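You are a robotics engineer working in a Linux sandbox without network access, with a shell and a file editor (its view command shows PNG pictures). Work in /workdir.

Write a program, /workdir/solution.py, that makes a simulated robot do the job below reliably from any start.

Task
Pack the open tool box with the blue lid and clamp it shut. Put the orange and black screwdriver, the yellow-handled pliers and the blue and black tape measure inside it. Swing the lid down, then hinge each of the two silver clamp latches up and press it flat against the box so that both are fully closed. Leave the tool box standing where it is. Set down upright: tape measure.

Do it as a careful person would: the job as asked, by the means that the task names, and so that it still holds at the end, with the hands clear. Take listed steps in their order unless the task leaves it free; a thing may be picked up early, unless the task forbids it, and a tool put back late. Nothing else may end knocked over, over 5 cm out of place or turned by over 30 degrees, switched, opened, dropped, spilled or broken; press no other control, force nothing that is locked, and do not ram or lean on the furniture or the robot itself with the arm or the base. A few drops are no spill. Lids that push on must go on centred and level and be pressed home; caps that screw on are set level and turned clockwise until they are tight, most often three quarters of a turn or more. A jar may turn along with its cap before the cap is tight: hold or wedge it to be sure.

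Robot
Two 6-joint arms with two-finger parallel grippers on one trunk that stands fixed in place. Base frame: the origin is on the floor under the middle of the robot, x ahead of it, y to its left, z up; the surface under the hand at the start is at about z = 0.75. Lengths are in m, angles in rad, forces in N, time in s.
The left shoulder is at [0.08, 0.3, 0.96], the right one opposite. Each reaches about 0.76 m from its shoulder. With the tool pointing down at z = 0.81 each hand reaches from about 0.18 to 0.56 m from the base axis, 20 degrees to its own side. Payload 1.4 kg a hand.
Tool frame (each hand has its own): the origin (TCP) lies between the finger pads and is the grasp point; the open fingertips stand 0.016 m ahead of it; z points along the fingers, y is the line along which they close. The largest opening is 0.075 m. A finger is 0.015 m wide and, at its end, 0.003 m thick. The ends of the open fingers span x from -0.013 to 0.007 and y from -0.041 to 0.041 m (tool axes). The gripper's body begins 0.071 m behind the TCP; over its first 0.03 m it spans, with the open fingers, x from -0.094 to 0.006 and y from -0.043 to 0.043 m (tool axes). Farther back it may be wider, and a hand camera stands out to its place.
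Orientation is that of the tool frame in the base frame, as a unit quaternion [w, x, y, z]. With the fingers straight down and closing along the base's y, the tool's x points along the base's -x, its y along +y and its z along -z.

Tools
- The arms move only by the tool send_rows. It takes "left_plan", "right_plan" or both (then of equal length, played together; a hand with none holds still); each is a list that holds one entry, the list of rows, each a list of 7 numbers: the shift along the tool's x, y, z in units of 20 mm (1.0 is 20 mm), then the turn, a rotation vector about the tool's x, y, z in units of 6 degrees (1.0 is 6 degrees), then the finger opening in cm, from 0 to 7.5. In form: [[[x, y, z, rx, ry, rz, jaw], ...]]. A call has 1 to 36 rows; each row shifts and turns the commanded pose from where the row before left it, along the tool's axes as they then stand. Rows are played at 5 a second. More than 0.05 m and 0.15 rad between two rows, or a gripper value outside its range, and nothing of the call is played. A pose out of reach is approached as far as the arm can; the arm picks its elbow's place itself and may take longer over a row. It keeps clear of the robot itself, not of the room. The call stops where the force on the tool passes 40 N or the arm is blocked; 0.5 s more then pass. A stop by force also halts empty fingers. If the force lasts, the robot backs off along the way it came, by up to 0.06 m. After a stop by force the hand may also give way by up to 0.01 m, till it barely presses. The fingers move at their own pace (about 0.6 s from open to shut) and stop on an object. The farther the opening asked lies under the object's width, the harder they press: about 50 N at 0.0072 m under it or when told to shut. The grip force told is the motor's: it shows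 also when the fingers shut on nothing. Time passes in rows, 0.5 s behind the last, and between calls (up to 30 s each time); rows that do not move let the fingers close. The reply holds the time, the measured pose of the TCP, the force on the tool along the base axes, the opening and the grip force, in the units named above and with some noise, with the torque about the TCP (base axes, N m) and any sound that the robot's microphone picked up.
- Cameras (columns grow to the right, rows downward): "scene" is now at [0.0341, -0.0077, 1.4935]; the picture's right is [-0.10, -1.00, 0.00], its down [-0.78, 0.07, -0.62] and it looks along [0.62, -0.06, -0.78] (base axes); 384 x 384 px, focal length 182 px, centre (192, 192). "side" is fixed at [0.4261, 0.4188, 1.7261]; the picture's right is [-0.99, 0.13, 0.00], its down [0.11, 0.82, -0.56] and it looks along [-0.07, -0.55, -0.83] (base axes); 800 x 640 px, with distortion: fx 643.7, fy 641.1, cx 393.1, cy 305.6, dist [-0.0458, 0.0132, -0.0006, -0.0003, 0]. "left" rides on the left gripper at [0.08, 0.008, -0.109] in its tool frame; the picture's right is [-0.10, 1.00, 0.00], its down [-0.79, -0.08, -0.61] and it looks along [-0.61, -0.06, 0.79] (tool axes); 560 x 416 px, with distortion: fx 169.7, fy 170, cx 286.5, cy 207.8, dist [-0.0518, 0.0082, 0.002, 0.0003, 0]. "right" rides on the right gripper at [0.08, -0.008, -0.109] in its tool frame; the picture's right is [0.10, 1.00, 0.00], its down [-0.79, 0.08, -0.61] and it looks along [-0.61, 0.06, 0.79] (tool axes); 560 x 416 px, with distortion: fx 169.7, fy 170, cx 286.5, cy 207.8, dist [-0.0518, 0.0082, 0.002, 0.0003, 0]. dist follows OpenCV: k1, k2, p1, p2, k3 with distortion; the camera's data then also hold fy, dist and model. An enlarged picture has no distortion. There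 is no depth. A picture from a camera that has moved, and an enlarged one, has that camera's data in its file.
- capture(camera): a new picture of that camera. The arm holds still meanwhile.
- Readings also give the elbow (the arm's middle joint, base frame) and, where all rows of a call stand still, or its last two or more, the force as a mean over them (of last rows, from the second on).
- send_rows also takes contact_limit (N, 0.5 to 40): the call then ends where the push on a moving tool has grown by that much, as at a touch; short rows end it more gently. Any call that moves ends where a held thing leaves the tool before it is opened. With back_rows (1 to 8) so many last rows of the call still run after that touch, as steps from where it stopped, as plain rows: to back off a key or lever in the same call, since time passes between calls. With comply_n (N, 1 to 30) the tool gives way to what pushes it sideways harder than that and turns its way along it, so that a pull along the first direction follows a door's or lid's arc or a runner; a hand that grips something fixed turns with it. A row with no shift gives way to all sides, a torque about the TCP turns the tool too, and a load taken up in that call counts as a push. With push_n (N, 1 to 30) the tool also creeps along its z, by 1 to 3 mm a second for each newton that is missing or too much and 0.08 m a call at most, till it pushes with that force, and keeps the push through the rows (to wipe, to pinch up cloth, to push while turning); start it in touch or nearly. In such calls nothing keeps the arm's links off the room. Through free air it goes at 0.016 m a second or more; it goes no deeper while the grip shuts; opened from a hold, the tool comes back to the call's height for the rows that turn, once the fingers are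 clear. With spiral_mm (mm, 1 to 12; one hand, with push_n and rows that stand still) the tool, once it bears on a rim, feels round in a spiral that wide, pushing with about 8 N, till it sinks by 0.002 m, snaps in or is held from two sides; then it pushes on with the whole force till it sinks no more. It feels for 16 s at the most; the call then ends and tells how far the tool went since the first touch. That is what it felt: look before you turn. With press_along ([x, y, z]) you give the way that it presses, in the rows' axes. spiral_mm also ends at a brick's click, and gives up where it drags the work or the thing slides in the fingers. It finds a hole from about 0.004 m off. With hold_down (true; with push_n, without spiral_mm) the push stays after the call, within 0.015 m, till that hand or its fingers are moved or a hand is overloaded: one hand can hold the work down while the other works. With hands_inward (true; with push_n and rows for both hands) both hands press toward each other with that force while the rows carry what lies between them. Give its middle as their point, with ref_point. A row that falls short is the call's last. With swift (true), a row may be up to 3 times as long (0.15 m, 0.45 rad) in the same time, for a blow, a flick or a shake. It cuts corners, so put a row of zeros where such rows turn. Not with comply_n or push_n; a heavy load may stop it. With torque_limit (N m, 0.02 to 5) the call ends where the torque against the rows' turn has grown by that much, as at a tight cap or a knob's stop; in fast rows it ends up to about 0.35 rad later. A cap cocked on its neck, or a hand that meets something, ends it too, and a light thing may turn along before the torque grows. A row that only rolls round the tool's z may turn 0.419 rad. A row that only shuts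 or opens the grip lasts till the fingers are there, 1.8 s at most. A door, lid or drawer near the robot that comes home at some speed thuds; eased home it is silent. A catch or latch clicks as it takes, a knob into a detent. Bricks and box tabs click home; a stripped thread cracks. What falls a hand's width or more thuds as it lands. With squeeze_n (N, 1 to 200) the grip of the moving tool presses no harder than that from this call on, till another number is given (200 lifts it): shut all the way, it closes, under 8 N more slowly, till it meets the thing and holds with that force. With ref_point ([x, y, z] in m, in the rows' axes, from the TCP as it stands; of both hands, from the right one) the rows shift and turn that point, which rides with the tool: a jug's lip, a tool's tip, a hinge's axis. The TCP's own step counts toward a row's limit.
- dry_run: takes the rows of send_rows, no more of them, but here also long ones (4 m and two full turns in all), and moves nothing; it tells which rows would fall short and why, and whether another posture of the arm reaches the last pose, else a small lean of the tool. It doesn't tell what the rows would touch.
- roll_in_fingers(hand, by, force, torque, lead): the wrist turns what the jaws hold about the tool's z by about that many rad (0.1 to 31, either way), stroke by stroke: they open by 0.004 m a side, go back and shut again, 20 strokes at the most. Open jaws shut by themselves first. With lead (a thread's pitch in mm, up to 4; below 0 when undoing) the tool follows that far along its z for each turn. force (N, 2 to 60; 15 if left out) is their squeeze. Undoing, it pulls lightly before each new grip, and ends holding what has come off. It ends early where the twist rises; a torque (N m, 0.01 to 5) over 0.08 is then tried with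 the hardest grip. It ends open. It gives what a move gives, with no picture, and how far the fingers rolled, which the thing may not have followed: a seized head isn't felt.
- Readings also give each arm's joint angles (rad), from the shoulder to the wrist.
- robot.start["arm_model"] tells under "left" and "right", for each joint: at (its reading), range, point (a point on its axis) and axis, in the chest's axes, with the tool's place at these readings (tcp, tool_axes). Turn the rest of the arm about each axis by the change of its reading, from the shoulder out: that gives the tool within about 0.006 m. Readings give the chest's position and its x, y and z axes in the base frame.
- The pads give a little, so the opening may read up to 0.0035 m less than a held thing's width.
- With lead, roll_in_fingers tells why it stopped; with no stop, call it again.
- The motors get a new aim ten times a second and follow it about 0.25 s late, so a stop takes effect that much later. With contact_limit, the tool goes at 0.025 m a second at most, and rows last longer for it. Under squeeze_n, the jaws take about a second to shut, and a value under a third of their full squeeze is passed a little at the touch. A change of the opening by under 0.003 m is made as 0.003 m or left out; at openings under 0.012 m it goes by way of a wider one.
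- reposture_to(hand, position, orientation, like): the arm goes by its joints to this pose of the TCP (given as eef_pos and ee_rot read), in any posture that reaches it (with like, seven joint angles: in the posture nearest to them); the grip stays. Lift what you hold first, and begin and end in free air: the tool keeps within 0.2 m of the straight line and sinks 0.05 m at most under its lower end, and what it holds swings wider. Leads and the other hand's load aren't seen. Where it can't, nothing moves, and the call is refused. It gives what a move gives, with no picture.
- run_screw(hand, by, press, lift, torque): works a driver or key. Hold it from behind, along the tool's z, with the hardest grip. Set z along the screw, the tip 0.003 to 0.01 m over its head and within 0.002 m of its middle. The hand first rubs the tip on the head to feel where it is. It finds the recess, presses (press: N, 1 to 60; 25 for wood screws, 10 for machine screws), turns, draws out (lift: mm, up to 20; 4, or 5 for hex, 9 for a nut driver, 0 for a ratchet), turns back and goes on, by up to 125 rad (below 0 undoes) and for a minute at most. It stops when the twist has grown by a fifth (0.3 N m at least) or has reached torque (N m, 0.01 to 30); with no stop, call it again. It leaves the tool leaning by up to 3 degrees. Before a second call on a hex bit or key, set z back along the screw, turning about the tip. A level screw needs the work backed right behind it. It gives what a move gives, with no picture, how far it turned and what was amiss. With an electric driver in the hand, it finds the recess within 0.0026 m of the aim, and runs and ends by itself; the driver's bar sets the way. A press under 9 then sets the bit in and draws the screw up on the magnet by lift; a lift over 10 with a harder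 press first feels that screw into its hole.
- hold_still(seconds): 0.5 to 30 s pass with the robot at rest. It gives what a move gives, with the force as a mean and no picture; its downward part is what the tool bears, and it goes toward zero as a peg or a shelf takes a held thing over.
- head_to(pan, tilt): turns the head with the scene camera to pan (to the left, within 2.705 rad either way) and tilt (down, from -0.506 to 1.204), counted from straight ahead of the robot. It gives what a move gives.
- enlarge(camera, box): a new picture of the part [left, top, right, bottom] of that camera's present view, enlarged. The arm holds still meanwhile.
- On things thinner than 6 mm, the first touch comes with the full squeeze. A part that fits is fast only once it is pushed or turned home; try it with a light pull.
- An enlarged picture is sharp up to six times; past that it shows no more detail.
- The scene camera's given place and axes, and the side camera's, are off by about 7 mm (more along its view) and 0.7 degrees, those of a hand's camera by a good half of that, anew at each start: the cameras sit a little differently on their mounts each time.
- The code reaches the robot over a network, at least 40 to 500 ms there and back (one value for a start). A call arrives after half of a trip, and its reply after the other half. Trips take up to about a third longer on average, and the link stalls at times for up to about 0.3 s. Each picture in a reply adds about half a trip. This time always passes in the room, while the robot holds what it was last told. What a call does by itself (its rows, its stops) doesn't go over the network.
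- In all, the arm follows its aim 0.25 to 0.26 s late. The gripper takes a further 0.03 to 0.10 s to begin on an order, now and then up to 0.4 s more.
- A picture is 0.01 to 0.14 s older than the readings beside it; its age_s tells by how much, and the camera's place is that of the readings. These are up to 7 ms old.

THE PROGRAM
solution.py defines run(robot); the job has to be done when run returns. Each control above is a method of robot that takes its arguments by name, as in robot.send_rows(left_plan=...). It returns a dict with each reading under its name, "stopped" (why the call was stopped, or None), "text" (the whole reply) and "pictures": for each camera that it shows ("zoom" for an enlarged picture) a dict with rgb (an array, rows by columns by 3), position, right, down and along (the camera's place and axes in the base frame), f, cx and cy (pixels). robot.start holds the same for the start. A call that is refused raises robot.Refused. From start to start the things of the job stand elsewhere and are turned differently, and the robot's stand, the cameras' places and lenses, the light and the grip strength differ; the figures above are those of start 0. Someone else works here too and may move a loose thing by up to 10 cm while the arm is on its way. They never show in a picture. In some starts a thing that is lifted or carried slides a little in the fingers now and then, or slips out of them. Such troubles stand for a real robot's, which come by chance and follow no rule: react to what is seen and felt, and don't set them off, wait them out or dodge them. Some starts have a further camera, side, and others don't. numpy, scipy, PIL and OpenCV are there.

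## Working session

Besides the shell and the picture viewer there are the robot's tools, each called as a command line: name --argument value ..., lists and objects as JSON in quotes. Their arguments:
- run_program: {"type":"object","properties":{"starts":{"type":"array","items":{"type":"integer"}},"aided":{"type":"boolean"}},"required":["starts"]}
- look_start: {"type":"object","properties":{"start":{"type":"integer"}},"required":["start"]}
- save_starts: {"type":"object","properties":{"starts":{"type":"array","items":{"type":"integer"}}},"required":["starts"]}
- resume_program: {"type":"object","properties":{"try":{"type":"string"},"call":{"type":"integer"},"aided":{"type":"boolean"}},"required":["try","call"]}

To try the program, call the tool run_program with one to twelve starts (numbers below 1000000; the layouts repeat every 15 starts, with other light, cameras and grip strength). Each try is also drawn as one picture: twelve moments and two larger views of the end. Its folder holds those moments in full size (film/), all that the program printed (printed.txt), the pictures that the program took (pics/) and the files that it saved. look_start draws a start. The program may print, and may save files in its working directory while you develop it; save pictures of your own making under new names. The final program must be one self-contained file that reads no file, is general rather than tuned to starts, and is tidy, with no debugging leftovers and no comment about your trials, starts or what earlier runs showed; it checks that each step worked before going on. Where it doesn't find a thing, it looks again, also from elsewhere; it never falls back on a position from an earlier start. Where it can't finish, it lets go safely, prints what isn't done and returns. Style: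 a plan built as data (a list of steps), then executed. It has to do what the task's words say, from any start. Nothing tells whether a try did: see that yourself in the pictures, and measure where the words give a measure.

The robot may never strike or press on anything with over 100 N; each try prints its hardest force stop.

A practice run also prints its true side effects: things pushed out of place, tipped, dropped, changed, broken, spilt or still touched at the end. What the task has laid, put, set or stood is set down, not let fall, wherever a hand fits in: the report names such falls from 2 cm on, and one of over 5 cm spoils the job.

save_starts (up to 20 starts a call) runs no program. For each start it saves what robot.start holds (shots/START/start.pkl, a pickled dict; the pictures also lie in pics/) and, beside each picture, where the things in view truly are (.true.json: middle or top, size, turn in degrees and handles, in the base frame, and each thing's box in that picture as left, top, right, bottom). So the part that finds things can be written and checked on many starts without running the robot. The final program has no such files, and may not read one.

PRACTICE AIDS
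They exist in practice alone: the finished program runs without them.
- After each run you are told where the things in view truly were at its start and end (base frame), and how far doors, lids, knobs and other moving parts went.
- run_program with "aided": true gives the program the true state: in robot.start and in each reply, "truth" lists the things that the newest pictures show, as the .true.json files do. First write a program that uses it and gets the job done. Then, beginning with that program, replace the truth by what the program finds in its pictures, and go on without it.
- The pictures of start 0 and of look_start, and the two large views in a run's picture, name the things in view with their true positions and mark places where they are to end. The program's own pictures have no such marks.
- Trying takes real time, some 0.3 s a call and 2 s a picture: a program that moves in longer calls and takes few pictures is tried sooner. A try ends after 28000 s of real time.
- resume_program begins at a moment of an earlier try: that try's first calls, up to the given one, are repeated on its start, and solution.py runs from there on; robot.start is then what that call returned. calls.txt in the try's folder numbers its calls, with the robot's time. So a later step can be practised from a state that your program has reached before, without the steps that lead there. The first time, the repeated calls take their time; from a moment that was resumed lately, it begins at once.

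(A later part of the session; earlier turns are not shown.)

run_program --starts '[3,6]' --aided true

```text
start 3: the program ran to its end; ended at 465 s after 134 calls; force stops 0; side effects: tape measure tipped; picture: runs/032_start3/film.png
truly, at the start (base frame, m): cross screwdriver middle [0.318, -0.035, 0.765], turned -135.0 degrees; tool box top [0.622, -0.057, 0.754], turned -45.0 degrees; pliers middle [0.595, 0.252, 0.758], turned -135.0 degrees; tape measure middle [0.459, 0.107, 0.783], turned -135.0 degrees; tool box lid middle [0.742, 0.063, 0.965], turned to 105.0 degrees (shut 0.0, open 105.0); left tool box latch middle [0.448, -0.073, 0.832], turned to 90.0 degrees (shut 0.0, open 90.0); right tool box latch middle [0.606, -0.231, 0.832], turned to 90.0 degrees (shut 0.0, open 90.0); test lamp switch middle [0.499, -0.444, 0.779], turned to 7.0 degrees (shut -7.0, open 7.0); violet test lamp middle [0.531, -0.44, 0.792], turned 97.0 degrees; tracker power switch middle [0.421, -0.562, 0.8], turned to -7.0 degrees (shut -7.0, open 7.0); violet test lamp cord middle [0.251, -0.509, 0.756]; log key middle [0.385, -0.598, 0.798], slid to -0.0 (shut 0.0, open 0.005); tool box middle [0.619, -0.06, 0.811], turned -45.0 degrees; blue marker box middle [0.633, -0.661, 0.784], turned -147.0 degrees
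truly, at the end (base frame, m): cross screwdriver middle [0.318, -0.035, 0.765], turned -135.0 degrees; tool box top [0.622, -0.057, 0.754], turned -45.0 degrees; pliers middle [0.595, 0.252, 0.758], turned -135.0 degrees; tape measure middle [0.58, -0.03, 0.77], turned 57.0 degrees; tool box lid middle [0.742, 0.063, 0.965], turned to 105.0 degrees (shut 0.0, open 105.0); left tool box latch middle [0.448, -0.073, 0.832], turned to 90.0 degrees (shut 0.0, open 90.0); right tool box latch middle [0.606, -0.231, 0.832], turned to 90.0 degrees (shut 0.0, open 90.0); test lamp switch middle [0.499, -0.444, 0.779], turned to 7.0 degrees (shut -7.0, open 7.0); tracker power switch middle [0.421, -0.562, 0.8], turned to -7.0 degrees (shut -7.0, open 7.0); violet test lamp cord middle [0.251, -0.509, 0.756]; violet test lamp middle [0.531, -0.44, 0.792], turned 97.0 degrees; log key middle [0.385, -0.598, 0.798], slid to -0.0 (shut 0.0, open 0.005); calibration key middle [0.35, -0.633, 0.798], slid to -0.0 (shut 0.0, open 0.005); record key middle [0.315, -0.668, 0.798], slid to -0.0 (shut 0.0, open 0.005); violet test lamp plug middle [0.056, -0.636, 0.825], turned 135.0 degrees; marker tracker cord middle [0.195, -0.697, 0.762]
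truly, parts that move: tool box lid turns from 0 (shut) to 105 (open) degrees: 105 at the start, 105 to 105 on the way, 105 at the end; left tool box latch turns from 0 (shut) to 90 (open) degrees: 90 at the start, 90 to 90 on the way, 90 at the end; right tool box latch turns from 0 (shut) to 90 (open) degrees: 90 at the start, 90 to 90 on the way, 90 at the end; test lamp switch turns from -7 (shut) to 7 (open) degrees: 7 at the start, 7 to 7 on the way, 7 at the end; tracker power switch turns from -7 (shut) to 7 (open) degrees: -7 at the start, -7 to -7 on the way, -7 at the end; log key slides from 0 (shut) to 5 (open) mm: -0 at the start, -0 to -0 on the way, -0 at the end; calibration key slides from 0 (shut) to 5 (open) mm: -0 at the start, -0 to -0 on the way, -0 at the end; record key slides from 0 (shut) to 5 (open) mm: -0 at the start, -0 to -0 on the way, -0 at the end
While trying to put the tape measure in the box: the hand does not find the tape measure in the place expected.
While trying to put the tape measure in the box: the hand does not find the tape measure in the place expected.
While trying to put the tape measure in the box: the hand does not find the tape measure in the place expected.
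While trying to put the tape measure in the box: the hand does not find the tape measure in the place expected.
While trying to put the tape measure in the box: the hand does not find the tape measure in the place expected.
RESULT True 90 -> 90 [(0, False), (4, False)]

start 6: the program ran to its end; ended at 454 s after 145 calls; force stops 0; side effects: none; picture: runs/032_start6/film.png
truly, at the start (base frame, m): cross screwdriver middle [0.212, -0.141, 0.765], turned -135.0 degrees; tool box top [0.516, -0.163, 0.754], turned -45.0 degrees; pliers middle [0.489, 0.146, 0.758], turned -135.0 degrees; tape measure middle [0.353, 0.001, 0.783], turned -135.0 degrees; tool box lid middle [0.636, -0.043, 0.965], turned to 105.0 degrees (shut 0.0, open 105.0); left tool box latch middle [0.341, -0.179, 0.832], turned to 90.0 degrees (shut 0.0, open 90.0); right tool box latch middle [0.5, -0.337, 0.832], turned to 90.0 degrees (shut 0.0, open 90.0); tool box middle [0.513, -0.166, 0.811], turned -45.0 degrees; violet test lamp middle [0.425, -0.546, 0.792], turned 97.0 degrees; test lamp switch middle [0.393, -0.55, 0.779], turned to 7.0 degrees (shut -7.0, open 7.0); tracker power switch middle [0.315, -0.668, 0.8], turned to -7.0 degrees (shut -7.0, open 7.0); violet test lamp cord middle [0.145, -0.615, 0.756]; log key middle [0.279, -0.704, 0.798], slid to -0.0 (shut 0.0, open 0.005)
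truly, at the end (base frame, m): cross screwdriver middle [0.212, -0.141, 0.765], turned -135.0 degrees; tool box top [0.514, -0.164, 0.754], turned -46.0 degrees; pliers middle [0.489, 0.146, 0.758], turned -135.0 degrees; tape measure middle [0.433, -0.066, 0.787], turned 37.0 degrees; tool box lid middle [0.635, -0.046, 0.965], turned to 105.0 degrees (shut 0.0, open 105.0); left tool box latch middle [0.339, -0.178, 0.832], turned to 90.0 degrees (shut 0.0, open 90.0); right tool box latch middle [0.495, -0.338, 0.832], turned to 90.0 degrees (shut 0.0, open 90.0); test lamp switch middle [0.393, -0.55, 0.779], turned to 7.0 degrees (shut -7.0, open 7.0); violet test lamp middle [0.425, -0.546, 0.792], turned 97.0 degrees; tracker power switch middle [0.315, -0.668, 0.8], turned to -7.0 degrees (shut -7.0, open 7.0); tool box middle [0.51, -0.167, 0.811], turned -46.0 degrees; log key middle [0.279, -0.704, 0.798], slid to -0.0 (shut 0.0, open 0.005); violet test lamp cord middle [0.145, -0.615, 0.756]; calibration key middle [0.244, -0.739, 0.798], slid to -0.0 (shut 0.0, open 0.005)
truly, parts that move: tool box lid turns from 0 (shut) to 105 (open) degrees: 105 at the start, 105 to 105 on the way, 105 at the end; left tool box latch turns from 0 (shut) to 90 (open) degrees: 90 at the start, 90 to 90 on the way, 90 at the end; right tool box latch turns from 0 (shut) to 90 (open) degrees: 90 at the start, 90 to 90 on the way, 90 at the end; test lamp switch turns from -7 (shut) to 7 (open) degrees: 7 at the start, 7 to 7 on the way, 7 at the end; tracker power switch turns from -7 (shut) to 7 (open) degrees: -7 at the start, -7 to -7 on the way, -7 at the end; log key slides from 0 (shut) to 5 (open) mm: -0 at the start, -0 to -0 on the way, -0 at the end; calibration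 key slides from 0 (shut) to 5 (open) mm: -0 at the start, -0 to -0 on the way, -0 at the end
While trying to put the tape measure in the box: there is no room for the hand beside the tape measure.
While trying to put the tape measure in the box: there is no way to move the tape measure.
While trying to put the tape measure in the box: the right arm stopped: out of reach.
RESULT True 90 -> 1 [(2, True), (4, True)]
topple: the hand does not find the tape measure in the place expected
RESULT True 1 -> 1 [(5, True), (4, True)]
topple: the hand does not find the tape measure in the place expected
RESULT False 1 -> 1 [(5, True), (4, True)]
topple: the hand does not find the tape measure in the place expected
RESULT True 1 -> 1 [(5, True), (4, True)]
```

```bash
cd /workdir && wc -l parts/*.py && ls runs | tail -8 && cat fault.py fault2.py
```

```text
    7 parts/00_head.py
  154 parts/10_geometry.py
  197 parts/20_models.py
  221 parts/30_vision.py
  122 parts/40_reach.py
  232 parts/50_arm.py
  301 parts/60_planning.py
  154 parts/70_scene.py
  294 parts/80_job.py
 1682 total
029_start0
029_start1
030_start0
030_start1
031_start0
031_start1
032_start3
032_start6


# ======================= fault injection (development only) =======================
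import dataclasses as _dc
_TAPE = THINGS[2]
_RS = np.random.default_rng(1)
def _topple(job, in_box):
    scene = job.scene; body = scene.bodies[_TAPE]; grip = body.shape.grips[1]; obst = scene.obstacles(_TAPE)
    for _ in range(30):
        u, v = (_RS.uniform(-0.13, -0.02), _RS.uniform(-0.025, 0.025)) if in_box else (_RS.uniform(-0.22, -0.05), _RS.uniform(-0.25, -0.2))
        s = _RS.choice([-1, 1]); g = _dc.replace(grip, seat=shift(z=.012) @ turn(X, s * 42 * DEG) @ grip.seat)
        yaw = _RS.uniform(-np.pi, np.pi); area = scene.box @ shift(z=WALL * in_box)
        merit = lambda resting: (np.full(len(resting.pose), 1.4), 1.5 * wrap(heading(inverse(area) @ resting.pose) - yaw) ** 2)
        ts = sorted((plan_transfer(_TAPE, body, g, arm, f, (-1, 1), obst, area, [(u - .01, u + .01), (v - .01, v + .01)], merit) for arm in job.arms for f in (0, np.pi)), key=lambda t: t.cost)
        T = first_workable([t for t in ts if t.rating > .3][:1], _TAPE, scene)
        if T: break
    else: raise Trouble('no way to topple')
    T.grip = grip; _D.update(T=T, thing=_TAPE); arm = T.arm; job.pick(_TAPE, T); old = arm.rise
    def push(): arm.move(arm.pose @ shift(z=-.03), step=.015); old()
    arm.rise = push
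    try: job.put(_TAPE, T, T.release)
    finally: del arm.rise
    job.placed.clear(); job.packed.clear(); _log('TOPPLED', _state())
    return arm
def _run(robot):
    global _RS
    _RS = np.random.default_rng(int(abs(robot.start['left_ee_rot'][0] + robot.start['right_eef_pos'][0]) * 1e5))
    job = Job(robot); plan = build_plan(job); carry_out(plan[:3], job)
    for in_box in (True, True, False, True):
        try: _topple(job, in_box)
        except Trouble as e: print('topple:', e)
        job.stand_back()
        steps = [s for s in build_plan(job) if 'tape' in s.title]
        for s in steps: s.attempts = min(s.attempts, 5)
        was = _truth('tape measure')['tilt']; carry_out(steps, job)
        print('RESULT', in_box, was, '->', _truth('tape measure')['tilt'], [(s.attempts, s.done()) for s in steps])
        if not steps[0].done(): break
```

```bash
cd /workdir && cat parts/80_job.py
```

```text
# ---------------------------------------------------------------------------------------------
# The job
# ---------------------------------------------------------------------------------------------

class Job:
    """The actions that the plan is made of. Each begins with both arms at rest."""

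    def __init__(self, robot):
        self.robot = robot
        self.arms = [Arm(robot, side) for side in ('left', 'right')]
        self.scene = Scene(robot)
        self.placed = set()   # things that a hand has set down where they are
        self.packed = set()   # those of them that have then been seen in the box
        self.pressed = set()  # the latches that have been pressed
        self.setbacks = []    # the arms and grips that have been tried in vain since a thing was last set down

    def screens(self):
        return [screen for arm in self.arms for screen in arm.screens()]

    def sight(self, arm):
        held = arm.load.carried(arm.pose).solids() if arm.load else []
        return arm.sight(self.scene.solids(), self.scene.box, self.scene.thing_screens() + held)

    def travel(self, arm, goal, opening, look):
        """Takes a hand to a goal. It looks before the way gets tight, and again at the goal."""
        path = route(arm, arm.pose, goal, self.scene, opening, arm.load)
        roomy = arm.room(path, self.scene.obstacles(), opening, arm.load) > 0.03
        split = max(np.nonzero(roomy)[0], default=0) + 1
        arm.move(*path[:split])
        look()
        arm.settle(path[split - 1], tolerance=0.004, rounds=2)
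        if split < len(path):
            arm.move(*path[split:], step=0.015)
        arm.settle(goal, tolerance=0.003, rounds=2)
        look()

    def retire(self, arm):
        """Brings a hand, open and empty, to rest."""
        if arm.load:
            arm.put_down()
        if np.linalg.norm(difference(arm.pose, arm.rest)[0]) > 0.05:
            arm.lag[:] = arm.error[:] = 0
            if self.scene.box is None:
                arm.move(moved(arm.pose, 0.1 * Z), arm.rest)
            else:
                try:
                    path = route(arm, arm.pose, arm.rest, self.scene, arm.opening)
                except Trouble:
                    arm.rise()
                    raise
                arm.move(*path)
            arm.grip(WIDE)

    def stand_back(self):
        """Takes the hands out of the way, and a look at the scene."""
        for arm in self.arms:
            self.retire(arm)
        if self.scene.box is None:
            self.scene.find_box(self.screens())
        self.scene.look(self.screens())
        for thing in THINGS:
            if thing not in self.packed and self.scene.lid > 80 * DEG:
                self.find(thing, self.scene.picture)
        self.scene.chart_table()

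    def find(self, thing, picture):
        if self.scene.find(thing, picture, self.screens()) and self.scene.stowed(thing) and thing in self.placed:
            self.packed.add(thing)

    def tour(self, arm, count):
        """Takes a hand to places from which its camera sees the box, and stops at each."""
        scene = self.scene
        for view in plan_views(arm, scene.box, scene.solids(), scene.obstacles(), count):
            arm.move(*route(arm, arm.pose, view, scene, WIDE), step=0.04)
            yield

    def calibrate(self, arm):
        """Shows the box to a hand's camera from several sides. That counts only if the box stays put."""
        scene, box = self.scene, self.scene.box
        arm.calibration = Calibration(arm.kinematics, arm.mount)
        sightings = sum(arm.learn(scene.solids(), box, scene.thing_screens()) for _ in self.tour(arm, 7))
        self.stand_back()
        arm.calibrated = sightings >= 4 and np.linalg.norm(difference(box, scene.box)[0]) < 0.004

    def seek(self, thing):
        """Looks with the hands' cameras for a thing that the head's does not show."""
        for arm in self.arms:
            for _ in self.tour(arm, 5):
                self.find(thing, self.sight(arm))
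                if thing in self.scene.bodies:
                    return self.retire(arm)
            self.retire(arm)
        raise Trouble(f'no camera shows the {thing.name}')

    def pack(self, thing):
        """Takes a thing into the box, or to a place on the table from where it can be taken there."""
        scene = self.scene
        if thing not in scene.bodies:
            self.seek(thing)
        if thing in self.packed:
            return
        later = [other for other in THINGS if other is not thing and not scene.inside(other)]
        transfer = plan_packing(self.arms, thing, scene, later, self.setbacks, thing not in self.placed)
        self.setbacks.append((transfer.arm, transfer.grip))
        origin = self.pick(thing, transfer)
        try:
            self.put(thing, transfer, transfer.release)
        except Trouble:
            if transfer.arm.holds(transfer.grip):
                self.put(thing, transfer, origin)
            raise
        self.setbacks.clear()

    def pick(self, thing, transfer):
        """Grips a thing and lifts it a little. Gives the pose at which the hand could set it down again."""
        grip, arm, bodies = transfer.grip, transfer.arm, self.scene.bodies
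        index, planned = bodies[thing].shape.grips.index(grip), bodies[thing].pose @ grip.spot

        def spot():
            return bodies[thing].pose @ bodies[thing].shape.grips[index].spot

        def look():
            there = self.scene.follow(thing, self.sight(arm), arm.screens())
            by, spin = np.linalg.norm(difference(planned, spot()), axis=1)
            if not there or by > 0.03 or spin > 15 * DEG:
                raise Trouble(f'the hand does not find the {thing.name} in the place expected')

        arm.jaw = grip.opening
        self.travel(arm, planned @ grip.above @ transfer.grasp, grip.opening, look)
        grasp = spot() @ transfer.grasp
        if arm.room(grasp, self.scene.obstacles(thing), grip.opening) < -0.003 - bodies[thing].shape.crowding:
            raise Trouble(f'there is no room for the hand beside the {thing.name}')
        origin = grasp
        if bodies[thing].shape.boxy:
            # To set it down again the hand has to be level, and the hand's body has to stay where it has room.
            level, back = spot() @ inverse(transfer.load.pose @ grip.seat), shift(z=-0.09)
            origin = moved(level, difference(level @ back, grasp @ back)[0] * [1, 1, 0])
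            arm.settle(spot() @ grip.above @ transfer.grasp)
            arm.move(grasp, step=0.008)
            arm.settle(grasp)
        else:
            arm.lower(grasp)
        if arm.pose[2, 3] > grasp[2, 3] + 0.008:
            arm.rise()
            raise Trouble(f'the fingers do not get down beside the {thing.name}')
        del bodies[thing]
        self.placed.discard(thing)
        arm.load = transfer.load
        arm.grip(0, force=12, rows=6)
        arm.grip(0)
        if not arm.holds(grip):
            arm.let_go(grip.opening)
            raise Trouble(f'the fingers missed the {thing.name}')
        arm.move(moved(grasp, HOVER * Z), step=0.008)
        return origin

    def put(self, thing, transfer, release):
        grip, arm = transfer.grip, transfer.arm

        def look():
            self.sight(arm)
            if not arm.holds(grip):
                raise Trouble(f'the fingers have lost the {thing.name}')

        look()
        self.travel(arm, moved(release, HOVER * Z), grip.width, look)
        arm.lower(release)
        if arm.pose[2, 3] > release[2, 3] + 0.028:
            raise Trouble(f'something is in the way of the {thing.name}')
        self.scene.bodies[thing] = Body(arm.load.shape, self.scene.resting(arm.pose @ arm.load.pose))
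        self.placed.add(thing)
        arm.let_go(grip.loose)

    @contextmanager
    def at_work(self, arm, entry, opening):
        """Brings an open hand up to the lid or a latch. If the work there goes wrong, it lets go and backs off."""
        arm.jaw = opening
        self.travel(arm, entry, opening, partial(self.sight, arm))
        arm.settle(entry)
        try:
            yield
        except Trouble:
            arm.grip(opening, rows=4)
            arm.move(arm.pose @ shift(z=-0.05), step=0.008)
            raise

    def shut_lid(self):
        scene = self.scene
        obstacles = [Obstacle(scene.box, (-BOX_X, BOX_X), (-BOX_Y, BOX_Y), (0, RIM - 0.02))]
        arm, sweep = plan_sweep(self.arms, partial(lid_sweep, scene.box, scene.lid),
                                [(end, flip) for end in (-1, 1) for flip in (0, np.pi)],
                                [(0, 45 * DEG), (15 * DEG, 33 * DEG), (0.14, 0.18)], obstacles, WIDE)
        with self.at_work(arm, sweep[0] @ shift(z=-0.05), WIDE):
            arm.move(sweep[0], step=0.01)
            arm.settle(sweep[0], tolerance=0.003, rounds=2)
            arm.move(*sweep[1:-1], step=0.008)
            # Under the lid's weight the hand hangs below its aim, so the last stretch goes by its height.
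            for goal in between(sweep[-2], moved(sweep[-1], -0.012 * Z), 0.004, 1):
                arm.move(goal)
                if arm.pose[2, 3] < sweep[-1][2, 3] + 0.002:
                    break
            scene.lid = 0
            away = -unit(goal[:3, 2] * [1, 1, 0])
            arm.move(moved(goal, 0.04 * away), step=0.003)
            arm.move(moved(goal, 0.08 * away + 0.02 * Z), step=0.01)

    def raise_latch(self, side):
        scene, opening = self.scene, 0.064
        obstacles = [Obstacle(scene.box, (-BOX_X, BOX_X), (0.01 - BOX_Y, BOX_Y), (0, RIM + LID_THICK))]
        arm, sweep = plan_sweep(self.arms, partial(lifting_sweep, scene.box, side, scene.latches[side]), [(0,), (np.pi,)],
                                [(20 * DEG, 80 * DEG), (20 * DEG, 70 * DEG), (-10 * DEG, 10 * DEG)], obstacles, opening)
        with self.at_work(arm, sweep[0] @ shift(z=-0.035), opening):
            arm.move(sweep[0], step=0.008)
            arm.settle(sweep[0])
            arm.grip(0, force=6, rows=8)
            if abs(arm.opening - LATCH_WIDTH) > 0.006:
                raise Trouble('the fingers missed the latch')
            for stretch in np.split(sweep[1:], 3):
                arm.move(*stretch, step=0.005)
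                arm.settle(stretch[-1], tolerance=0.003, rounds=2)
            scene.latches[side] = LATCH_RAISED
            arm.grip(opening, rows=4)
            arm.move(arm.pose @ shift(z=-0.04), step=0.01)

    def clamp_latch(self, side):
        arm, sweep = plan_sweep(self.arms, partial(clamping_sweep, self.scene.box, side), [(0,), (np.pi,)],
                                [(31 * DEG, 39 * DEG)], [], WIDE)
        with self.at_work(arm, sweep[0], WIDE):
            for goal in sweep[1:]:
                arm.move(goal, step=0.005)
                arm.settle(goal, tolerance=0.002, rounds=2)
            for force in (8, 14, 20, 26, 33, 40, 50):
                arm.grip(0, force=force, rows=5)
                if arm.opening < 0.05:
                    raise Trouble('the fingers slipped off the latch')
                if 'click' in arm.text:
                    break
            self.pressed.add(side)
            arm.grip(WIDE, rows=4)
            arm.move(*sweep[-2::-1], step=0.008)


@dataclass
class Step:
    title: str
    action: Callable[[], None]
    done: Callable[[], bool]
    attempts: int = 4
    vital: bool = True  # whether the later steps have to wait for it


def build_plan(job):
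    scene = job.scene
    plan = [Step('find the tool box', job.stand_back, lambda: scene.box is not None)]
    plan += [Step(f'calibrate the {arm.side} arm', partial(job.calibrate, arm), lambda arm=arm: arm.calibrated, 2)
             for arm in job.arms]
    for thing in THINGS:
        plan += [Step(f'put the {thing.name} in the box', partial(job.pack, thing), partial(scene.stowed, thing), 8),
                 Step(f'set the {thing.name} down there by hand', partial(job.pack, thing),
                      lambda thing=thing: thing in job.packed, vital=False)]
    plan += [Step('swing the lid down', job.shut_lid, lambda: scene.lid == 0)]
    for side, name in ((-1, 'left'), (1, 'right')):
        plan += [Step(f'hinge the {name} latch up', partial(job.raise_latch, side),
                      lambda side=side: scene.latches[side] < 26 * DEG),
                 Step(f'press the {name} latch flat', partial(job.clamp_latch, side),
                      lambda side=side: side in job.pressed and scene.latches[side] < 6 * DEG)]
    return plan


def carry_out(plan, job):
    """Works at the first step whose check fails, until there is none or a vital one has had its attempts."""
    def attempt(action, title):
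        try:
            action()
        except (Trouble, job.robot.Refused) as trouble:
            print(f'While trying to {title}: {trouble}.')
            return False
        return True

    while (due := [step for step in plan if not step.done() and (step.attempts or step.vital)]) and due[0].attempts:
        due[0].attempts -= 1
        attempt(due[0].action, due[0].title)
        if not any(attempt(job.stand_back, 'stand back') for _ in range(3)):
            break


def run(robot):
    job = Job(robot)
    plan = build_plan(job)
    carry_out(plan, job)
    left = [step.title for step in plan if not step.done()]
    print(f'Not done: {"; ".join(left)}.' if left else 'The tool box is packed and clamped shut.')
```

```bash
cd /workdir && cat parts/70_scene.py
```

```text
# ---------------------------------------------------------------------------------------------
# The scene
# ---------------------------------------------------------------------------------------------

CELL = 0.005


def within_reach(points):
    return np.linalg.norm(points[..., :2], axis=-1) < 1.1


class Scene:
    """Where the tool box and the things are. The head's camera, levelled on the box, sets the frame."""

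    def __init__(self, robot):
        self.robot = robot
        self.box, self.lid, self.latches = None, LID_OPEN, {-1: LATCH_OPEN, 1: LATCH_OPEN}
        self.bodies, self.chart = {}, None
        self.whole, self.picture, self.window, self.camera_error = None, None, None, np.eye(4)

    def solids(self):
        return tool_box(self.lid, self.latches)

    def box_screens(self):
        return [solid.placed(self.box) for solid in [block(*wall) for wall in WALLS] + self.solids()[1:]]

    def thing_screens(self):
        return [solid for body in self.bodies.values() for solid in body.solids()]

    def obstacles(self, but=None):
        return box_obstacles(self.box, self.lid, self.latches) + [
            obstacle for thing, body in self.bodies.items() if thing is not but for obstacle in body_obstacles(body)]

    def beyond_walls(self, points):
        """How far points lie outside the box, as seen from above."""
        return Obstacle(self.box, (-BOX_X, BOX_X), (-BOX_Y, BOX_Y), (-1, 1)).distance(points)

    def inside(self, thing):
        return thing in self.bodies and self.beyond_walls(self.bodies[thing].pose[:3, 3]) < 0

    def stowed(self, thing):
        return self.inside(thing) and not self.bodies[thing].shape.fallen

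    def resting(self, place):
        """The pose that a thing comes to rest in, on the table or the box's floor, from a pose just above."""
        ground = TABLE + WALL * (self.beyond_walls(place[:3, 3]) < 0)
        return shift(*place[:2, 3], ground) @ turn(Z, heading(place))

    def chart_table(self):
        """Maps how far each point is from where the table ends or something unknown shows on it."""
        grid = np.moveaxis(np.mgrid[0:1.2:CELL, -0.8:0.8:CELL, TABLE:1], 0, -1)[:, :, 0]
        picture, pixels = self.picture, self.picture.pixels(grid)
        hidden = ~in_sight(picture.eye, grid.reshape(-1, 3), self.box_screens() + self.thing_screens())
        shaded = cv2.dilate(hidden.reshape(grid.shape[:2]).astype(np.uint8), np.ones((7, 7))) > 0
        pale = (picture.read(picture.maps['pale'], pixels) > 0.5) & picture.shows(pixels)
        table = pale | shaded | (self.beyond_walls(grid) < 0.08)
        self.chart = CELL * cv2.distanceTransform(table.astype(np.uint8), cv2.DIST_L2, 5)

    def table_around(self, points):
        return Picture.read(self.chart, (points[..., 1::-1] + [0.8, 0]) / CELL)

    def close_up(self, window):
        window = np.clip(window, 0, self.whole.size).astype(int).ravel().tolist()
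        picture = Picture(self.robot.enlarge(camera='scene', box=window)['pictures']['zoom'])
        picture.camera = self.camera_error @ picture.camera
        return picture

    def search_box(self, picture, screens):
        mark = ('blue', carry(lid_frame(self.lid), [0, -BOX_Y, LID_THICK / 2])[0])
        return best_of(search_picture(picture, self.solids(), mark, TABLE, within_reach, screens), least=4.5)

    def find_box(self, screens):
        """Looks about for the open box, then sets the window on it and levels the camera."""
        pan, tilt = self.robot.start['head pan, tilt']
        for more_pan, more_tilt in ((0, 0), (0.5, -0.1), (-0.5, -0.1)):
            self.robot.head_to(pan=pan + more_pan, tilt=tilt + more_tilt)
            self.whole = Picture(self.robot.capture(camera='scene')['pictures']['scene'])
            if fit := self.search_box(self.whole, screens):
                break
        else:
            raise Trouble('the tool box is nowhere to be seen')
        self.box = fit.pose
        around = self.whole.pixels(carry(self.box @ turn(Z, np.arange(12) * 30 * DEG), [0.45, 0, 0])[:, 0])
        self.window = [around.min(axis=0), around.max(axis=0)]
        self.look(screens)
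        seen = Fit(self.picture, self.solids(), self.box, [0.01, 0.01, 0.03] + [0.015] * 3, screens, self.picture.camera)
        self.camera_error = self.box @ inverse(seen.pose)

    def look(self, screens):
        """Takes a picture, and finds the box in it with the angles of its lid and, once that is shut, its latches."""
        def fit_box(guess):
            fits = {Fit(self.picture, tool_box(lid, self.latches), guess, ON_TABLE, screens, reach=0.03): lid
                    for lid in np.linspace(0, LID_OPEN, 8)}
            return max(fits.items(), key=credit)

        def credit(fit_and_lid):
            return fit_and_lid[0].support + 0.1 * (fit_and_lid[1] == self.lid)

        self.picture = self.close_up(self.window)
        fit, lid = fit_box(self.box)
        if fit.support < 0.6 and (elsewhere := self.search_box(self.picture, screens)):
            # A shut box looks much the same from behind, but it cannot have turned round.
            half_turn = turn(Z, np.pi * (dot(elsewhere.pose[:3, 0], self.box[:3, 0]) < 0))
            fit, lid = max((fit, lid), fit_box(elsewhere.pose @ half_turn), key=credit)
        if fit.support < 0.3:
            raise Trouble('the tool box does not show clearly')
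        self.lid = lid
        box = Fit(self.picture, self.solids(), fit.pose, ON_TABLE, screens, reach=0.01).pose
        self.bodies |= {thing: body.carried(box @ inverse(self.box))
                        for thing, body in self.bodies.items() if self.inside(thing)}
        self.box = box
        if lid == 0:
            self.latches = {side: self.latch_angle(side) for side in self.latches}

    def latch_angle(self, side):
        picture = self.close_up(self.whole.pixels(carry(self.box, [side * LATCH_X, -0.12, 0.11])) + [[-32], [32]])
        angle = max(np.linspace(0, LATCH_OPEN, 37),
                    key=lambda angle: contrast(picture, LATCH_IN_DETAIL, self.box @ latch_frame(side, angle)))
        return LATCH_OPEN if angle > 80 * DEG else angle

    def follow(self, thing, picture, screens):
        """Finds a thing anew, close to where it is believed to be. Tells whether it is there.

        Its height is left a little free, since the hand that looks may hang lower than it reads.
        """
        body = self.bodies[thing]
        guesses = moved(self.resting(body.pose), 0.012 * np.array([0 * X, X, -X, Y, -Y]))
        slack, screens = np.add(ON_TABLE, [0, 0, 0.004, 0, 0, 0]), self.box_screens() + screens
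        fits = {best_fit(picture, shape.solids, guesses, slack, screens, reach=0.012): shape
                for shape in thing.shapes if shape.fallen == body.shape.fallen}
        fit = best_of(fits)
        if fit.support > 0.5:
            self.bodies[thing] = Body(fits[fit], fit.pose)
        return fit.support > 0.5

    def find(self, thing, picture, screens):
        """Searches a picture for a thing in the box or around it. Tells whether it is there."""
        grounds = ((TABLE + WALL, lambda points: self.beyond_walls(points) < 0),
                   (TABLE, lambda points: np.abs(self.beyond_walls(points) - 0.16) < 0.17))
        screens = self.box_screens() + screens
        fits = {fit: shape for shape in thing.shapes for ground, allowed in grounds
                for fit in search_picture(picture, shape.solids, shape.mark, ground, allowed, screens)}
        expected = self.bodies.pop(thing, None)
        if not best_of(fits, least=2.5):
            return False
        near = {Fit(picture, shape.solids, expected.pose, ON_TABLE, screens): shape
                for shape in thing.shapes if expected and shape.fallen == expected.shape.fallen}
        fits |= near
        # A fallen shape has more outline to match by chance, so it needs more merit to be believed.
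        fit = max(fits, key=lambda fit: fit.merit * (1.1 if fit in near else 1) * (0.67 if fits[fit].fallen else 1))
        self.bodies[thing] = Body(fits[fit], fit.pose)
        return True
```

```bash
cd /workdir && cat lg.sh && cut -c1-220 runs/032_start6/log.txt | grep -v '^ *move\|^ *grip' | tail -90
```

```text
#!/bin/bash
# lg.sh run [width] [from-regex] : log without calibration noise
awk -v pat="===== ${3:-put the screw}" '$0~pat{p=1} p' runs/$1/log.txt | grep -v "grip 0.075\|find .* True" | cut -c1-${2:-200}
[45 140s]   find screwdriver True sup 0.96 n 80 (0, '[-232 -150    0] y-92')
[45 140s]   find pliers True sup 0.94 n 87 (0, '[-230  196    0] y-89')
[45 140s]   find tape measure True sup 0.70 n 90 (0, '[-232   -1    0] y-90')
[47 161s] 022_sight.pkl right sup 0.84 n 100 err [-0.2 -2.2 -1. ] [-0.2 -0.  -0.1] 
[47 161s]   follow True sup 0.62 n 121 0 [-231    1    1] y-91
[52 167s] 023_sight.pkl right sup 0.80 n 80 err [-2.  -1.5 -1.2] [-0.2  0.1  0.1] 
[52 167s]   follow True sup 0.69 n 133 0 [-231    1    1] y-91
[59 179s]   grip 0 12 -> 0.0383
[60 181s]   grip 0 200 -> 0.0340
[62 183s] 024_sight.pkl right sup 0.84 n 79 err [-0.8 -2.4 -3. ] [-0.  -0.1  0. ] INHAND off [-0. 15.  1.] tilt 13 vs 63 yaw -136 vs -136
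[64 189s] 025_sight.pkl right sup 0.89 n 112 err [-0.9  3.1 -0.7] [-0.3 -0.   0.2] INHAND off [-1. 17.  1.] tilt 42 vs 6 yaw -161 vs -162
[68 193s] 026_sight.pkl right sup 0.94 n 98 err [-1.   3.2 -0.8] [-0.3 -0.   0.2] INHAND off [-1. 17.  1.] tilt 44 vs 4 yaw -162 vs -163
[76 202s]   lowered mm [-1.4  2.3 -1. ] deg [1.1 0.3 0.2] aim-read [ 0.  2. -0.] F [-9.6 -0.2 -0.7] fz [-2, 0, -1, 0, -1, 1, 2, -1]
[77 205s]   grip 0.049 200 -> 0.0494
[79 208s] TOPPLED box [ 0.516 -0.163] -45 | 105.0 | 90.0 | 90.0 | cros [-231 -199   15] y-90 t0 | plie [-238  200    8] y-90 t1 | tape [-20  -5  20] y-119 t90
[81 215s]   grip 0.075 200 -> 0.0751
[82 215s] 027_scene.pkl box [ 0.525 -0.158] -44.4 lid 105 latches 90.0 90.0 
      TRUE box [ 0.516 -0.163] -45 | 105.0 | 90.0 | 90.0 | cros [-231 -199   15] y-90 t0 | plie [-238  200    8] y-90 t1 | tape [-20  -5  20] y-119 t90
[82 215s]   find screwdriver True sup 0.99 n 80 (0, '[-232 -151    0] y-92')
[82 215s]   find pliers True sup 0.94 n 87 (0, '[-230  196    0] y-89')
[82 215s]   find tape measure True sup 0.67 n 97 (1, '[-17  -6   4] y-115')
[82 215s] ===== put the tape measure in the box
[82 215s] PLAN tape measure grip 1 right rating 0.19 z [ 0.01 -0.17 -0.98] y [-0.   -0.98  0.17] rest [ 120 -288    0] y166
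[84 250s] 028_sight.pkl right sup 0.56 n 101 err [ 0.3 -0.9  0. ] [-0.1 -0.2 -0. ] 
[84 250s]   follow True sup 0.71 n 201 1 [-19  -2  -1] y-119
[88 254s] 029_sight.pkl right sup 0.78 n 68 err [-0.4 -0.5 -0. ] [-0.2 -0.2 -0.1] 
[88 254s]   follow True sup 0.72 n 225 1 [-19  -3  -1] y-119
>> While trying to put the tape measure in the box: there is no room for the hand beside the tape measure.
[90 262s]   grip 0.075 200 -> 0.0751
[91 262s] 030_scene.pkl box [ 0.525 -0.157] -44.4 lid 105 latches 90.0 90.0 
      TRUE box [ 0.516 -0.163] -45 | 105.0 | 90.0 | 90.0 | cros [-231 -199   15] y-90 t0 | plie [-238  200    8] y-90 t1 | tape [-20  -5  20] y-119 t90
[91 262s]   find screwdriver True sup 0.99 n 80 (0, '[-232 -151    0] y-92')
[91 262s]   find pliers True sup 0.95 n 86 (0, '[-231  196    0] y-90')
[91 262s]   find tape measure True sup 0.68 n 97 (1, '[-14  -5  -1] y-117')
[91 262s] ===== put the tape measure in the box
>> While trying to put the tape measure in the box: there is no way to move the tape measure.
[92 262s] 031_scene.pkl box [ 0.525 -0.157] -44.4 lid 105 latches 90.0 90.0 
      TRUE box [ 0.516 -0.163] -45 | 105.0 | 90.0 | 90.0 | cros [-231 -199   15] y-90 t0 | plie [-238  200    8] y-90 t1 | tape [-20  -5  20] y-119 t90
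[92 262s]   find screwdriver True sup 0.99 n 80 (0, '[-232 -151    0] y-92')
[92 262s]   find pliers True sup 0.95 n 86 (0, '[-231  196    0] y-90')
[92 262s]   find tape measure True sup 0.67 n 94 (1, '[-14  -5  -1] y-113')
[92 262s] ===== put the tape measure in the box
[92 262s] PLAN tape measure grip 0 right rating 0.11 z [-0.64 -0.04 -0.76] y [-0.   -1.    0.05] rest [-133    6    4] y75
[94 329s] 032_sight.pkl right sup 0.71 n 34 err [-1.5 -1.5 -1. ] [-0.1  0.  -0.1] 
[94 329s]   follow True sup 0.77 n 165 1 [-27  -7   0] y-118
[99 335s] 033_sight.pkl right sup 0.00 n 0 err [0. 0. 0.] [0. 0. 0.] 
[99 335s]   follow True sup 0.66 n 195 1 [-20  -7   7] y-118
[109 349s]   grip 0 12 -> 0.0732
[110 350s]   grip 0 200 -> 0.0726
[112 353s] 034_sight.pkl right sup 0.00 n 0 err [0. 0. 0.] [0. 0. 0.] INHAND off [-3.  3.  0.] tilt 90 vs 90 yaw -166 vs -164
[115 364s] 035_sight.pkl right sup 0.67 n 120 err [ 0.6  2.  -2.7] [-0.  -0.3  0.2] INHAND off [ 1.  1. -1.] tilt 11 vs 11 yaw 36 vs 32
[119 368s] 036_sight.pkl right sup 0.67 n 114 err [-1.4  1.2 -0.9] [-0.  -0.2  0.1] INHAND off [ 3.  0. -2.] tilt 4 vs 0 yaw 33 vs 29
[126 376s]   lowered mm [2.4 1.  5.6] deg [ 0.4 -0.4 -0.1] aim-read [-1.  3.  0.] F [-0.1 -0.6  1.3] fz [-1, -1, 0, 1, 3, 3, 1]
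[127 378s] TEXT right hand out of reach, approached as far as the arm can: row 1 (row 1: the arm can't take that pose from this posture; short by 0.0 m and 0.052 rad)
>> While trying to put the tape measure in the box: the right arm stopped: out of reach.
[129 388s]   grip 0.075 200 -> 0.0751
[130 388s] 037_scene.pkl box [ 0.522 -0.159] -45.1 lid 105 latches 90.0 90.0 
      TRUE box [ 0.514 -0.164] -46 | 105.0 | 90.0 | 90.0 | cros [-227 -200   15] y-89 t0 | plie [-240  198    8] y-89 t1 | tape [-127   10   37] y83 t1
[130 388s]   find screwdriver True sup 0.96 n 80 (0, '[-229 -151    0] y-91')
[130 388s]   find pliers True sup 0.94 n 87 (0, '[-231  196    0] y-89')
[130 388s]   find tape measure True sup 0.43 n 63 (0, '[-133   20    4] y-179')
>> RESULT True 90 -> 1 [(2, True), (4, True)]
[132 402s] 038_sight.pkl right sup 0.84 n 87 err [ 0.1 -1.2 -2.4] [-0.1 -0.1 -0.1] 
[132 402s]   follow False sup 0.22 n 91 0 [-128   10    4] y177
>> topple: the hand does not find the tape measure in the place expected
[134 409s]   grip 0.075 200 -> 0.0751
[135 409s] 039_scene.pkl box [ 0.522 -0.159] -45.1 lid 105 latches 90.0 90.0 
      TRUE box [ 0.514 -0.164] -46 | 105.0 | 90.0 | 90.0 | cros [-227 -200   15] y-89 t0 | plie [-240  198    8] y-89 t1 | tape [-127   10   37] y83 t1
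[135 409s]   find screwdriver True sup 0.91 n 80 (0, '[-229 -150    0] y-91')
[135 409s]   find pliers True sup 0.93 n 87 (0, '[-232  196    0] y-89')
>> RESULT True 1 -> 1 [(5, True), (4, True)]
[137 424s] 040_sight.pkl right sup 0.86 n 69 err [-0.1 -4.2 -1.5] [-0.3  0.1 -0.2] 
[137 424s]   follow False sup 0.19 n 108 0 [-118    7    5] y172
>> topple: the hand does not find the tape measure in the place expected
[139 433s]   grip 0.075 200 -> 0.0751
[140 433s] 041_scene.pkl box [ 0.522 -0.159] -45.1 lid 105 latches 90.0 90.0 
      TRUE box [ 0.514 -0.164] -46 | 105.0 | 90.0 | 90.0 | cros [-227 -200   15] y-89 t0 | plie [-240  198    8] y-89 t1 | tape [-127   10   37] y83 t1
[140 433s]   find screwdriver True sup 0.96 n 80 (0, '[-229 -151    0] y-91')
[140 433s]   find pliers True sup 0.94 n 87 (0, '[-232  196    0] y-89')
>> RESULT False 1 -> 1 [(5, True), (4, True)]
[142 446s] 042_sight.pkl right sup 0.45 n 91 err [0. 0. 0.] [0. 0. 0.] 
[142 446s]   follow False sup 0.33 n 90 0 [-128   21    3] y-174
>> topple: the hand does not find the tape measure in the place expected
[144 453s]   grip 0.075 200 -> 0.0751
[145 453s] 043_scene.pkl box [ 0.522 -0.159] -45.1 lid 105 latches 90.0 90.0 
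      TRUE box [ 0.514 -0.164] -46 | 105.0 | 90.0 | 90.0 | cros [-227 -200   15] y-89 t0 | plie [-240  198    8] y-89 t1 | tape [-127   10   37] y83 t1
[145 453s]   find screwdriver True sup 0.99 n 80 (0, '[-229 -151    0] y-91')
[145 453s]   find pliers True sup 0.95 n 87 (0, '[-232  196    0] y-89')
>> RESULT True 1 -> 1 [(5, True), (4, True)]
[145 453s] END box [ 0.514 -0.164] -46 | 105.0 | 90.0 | 90.0 | cros [-227 -200   15] y-89 t0 | plie [-240  198    8] y-89 t1 | tape [-127   10   37] y83 t1
```

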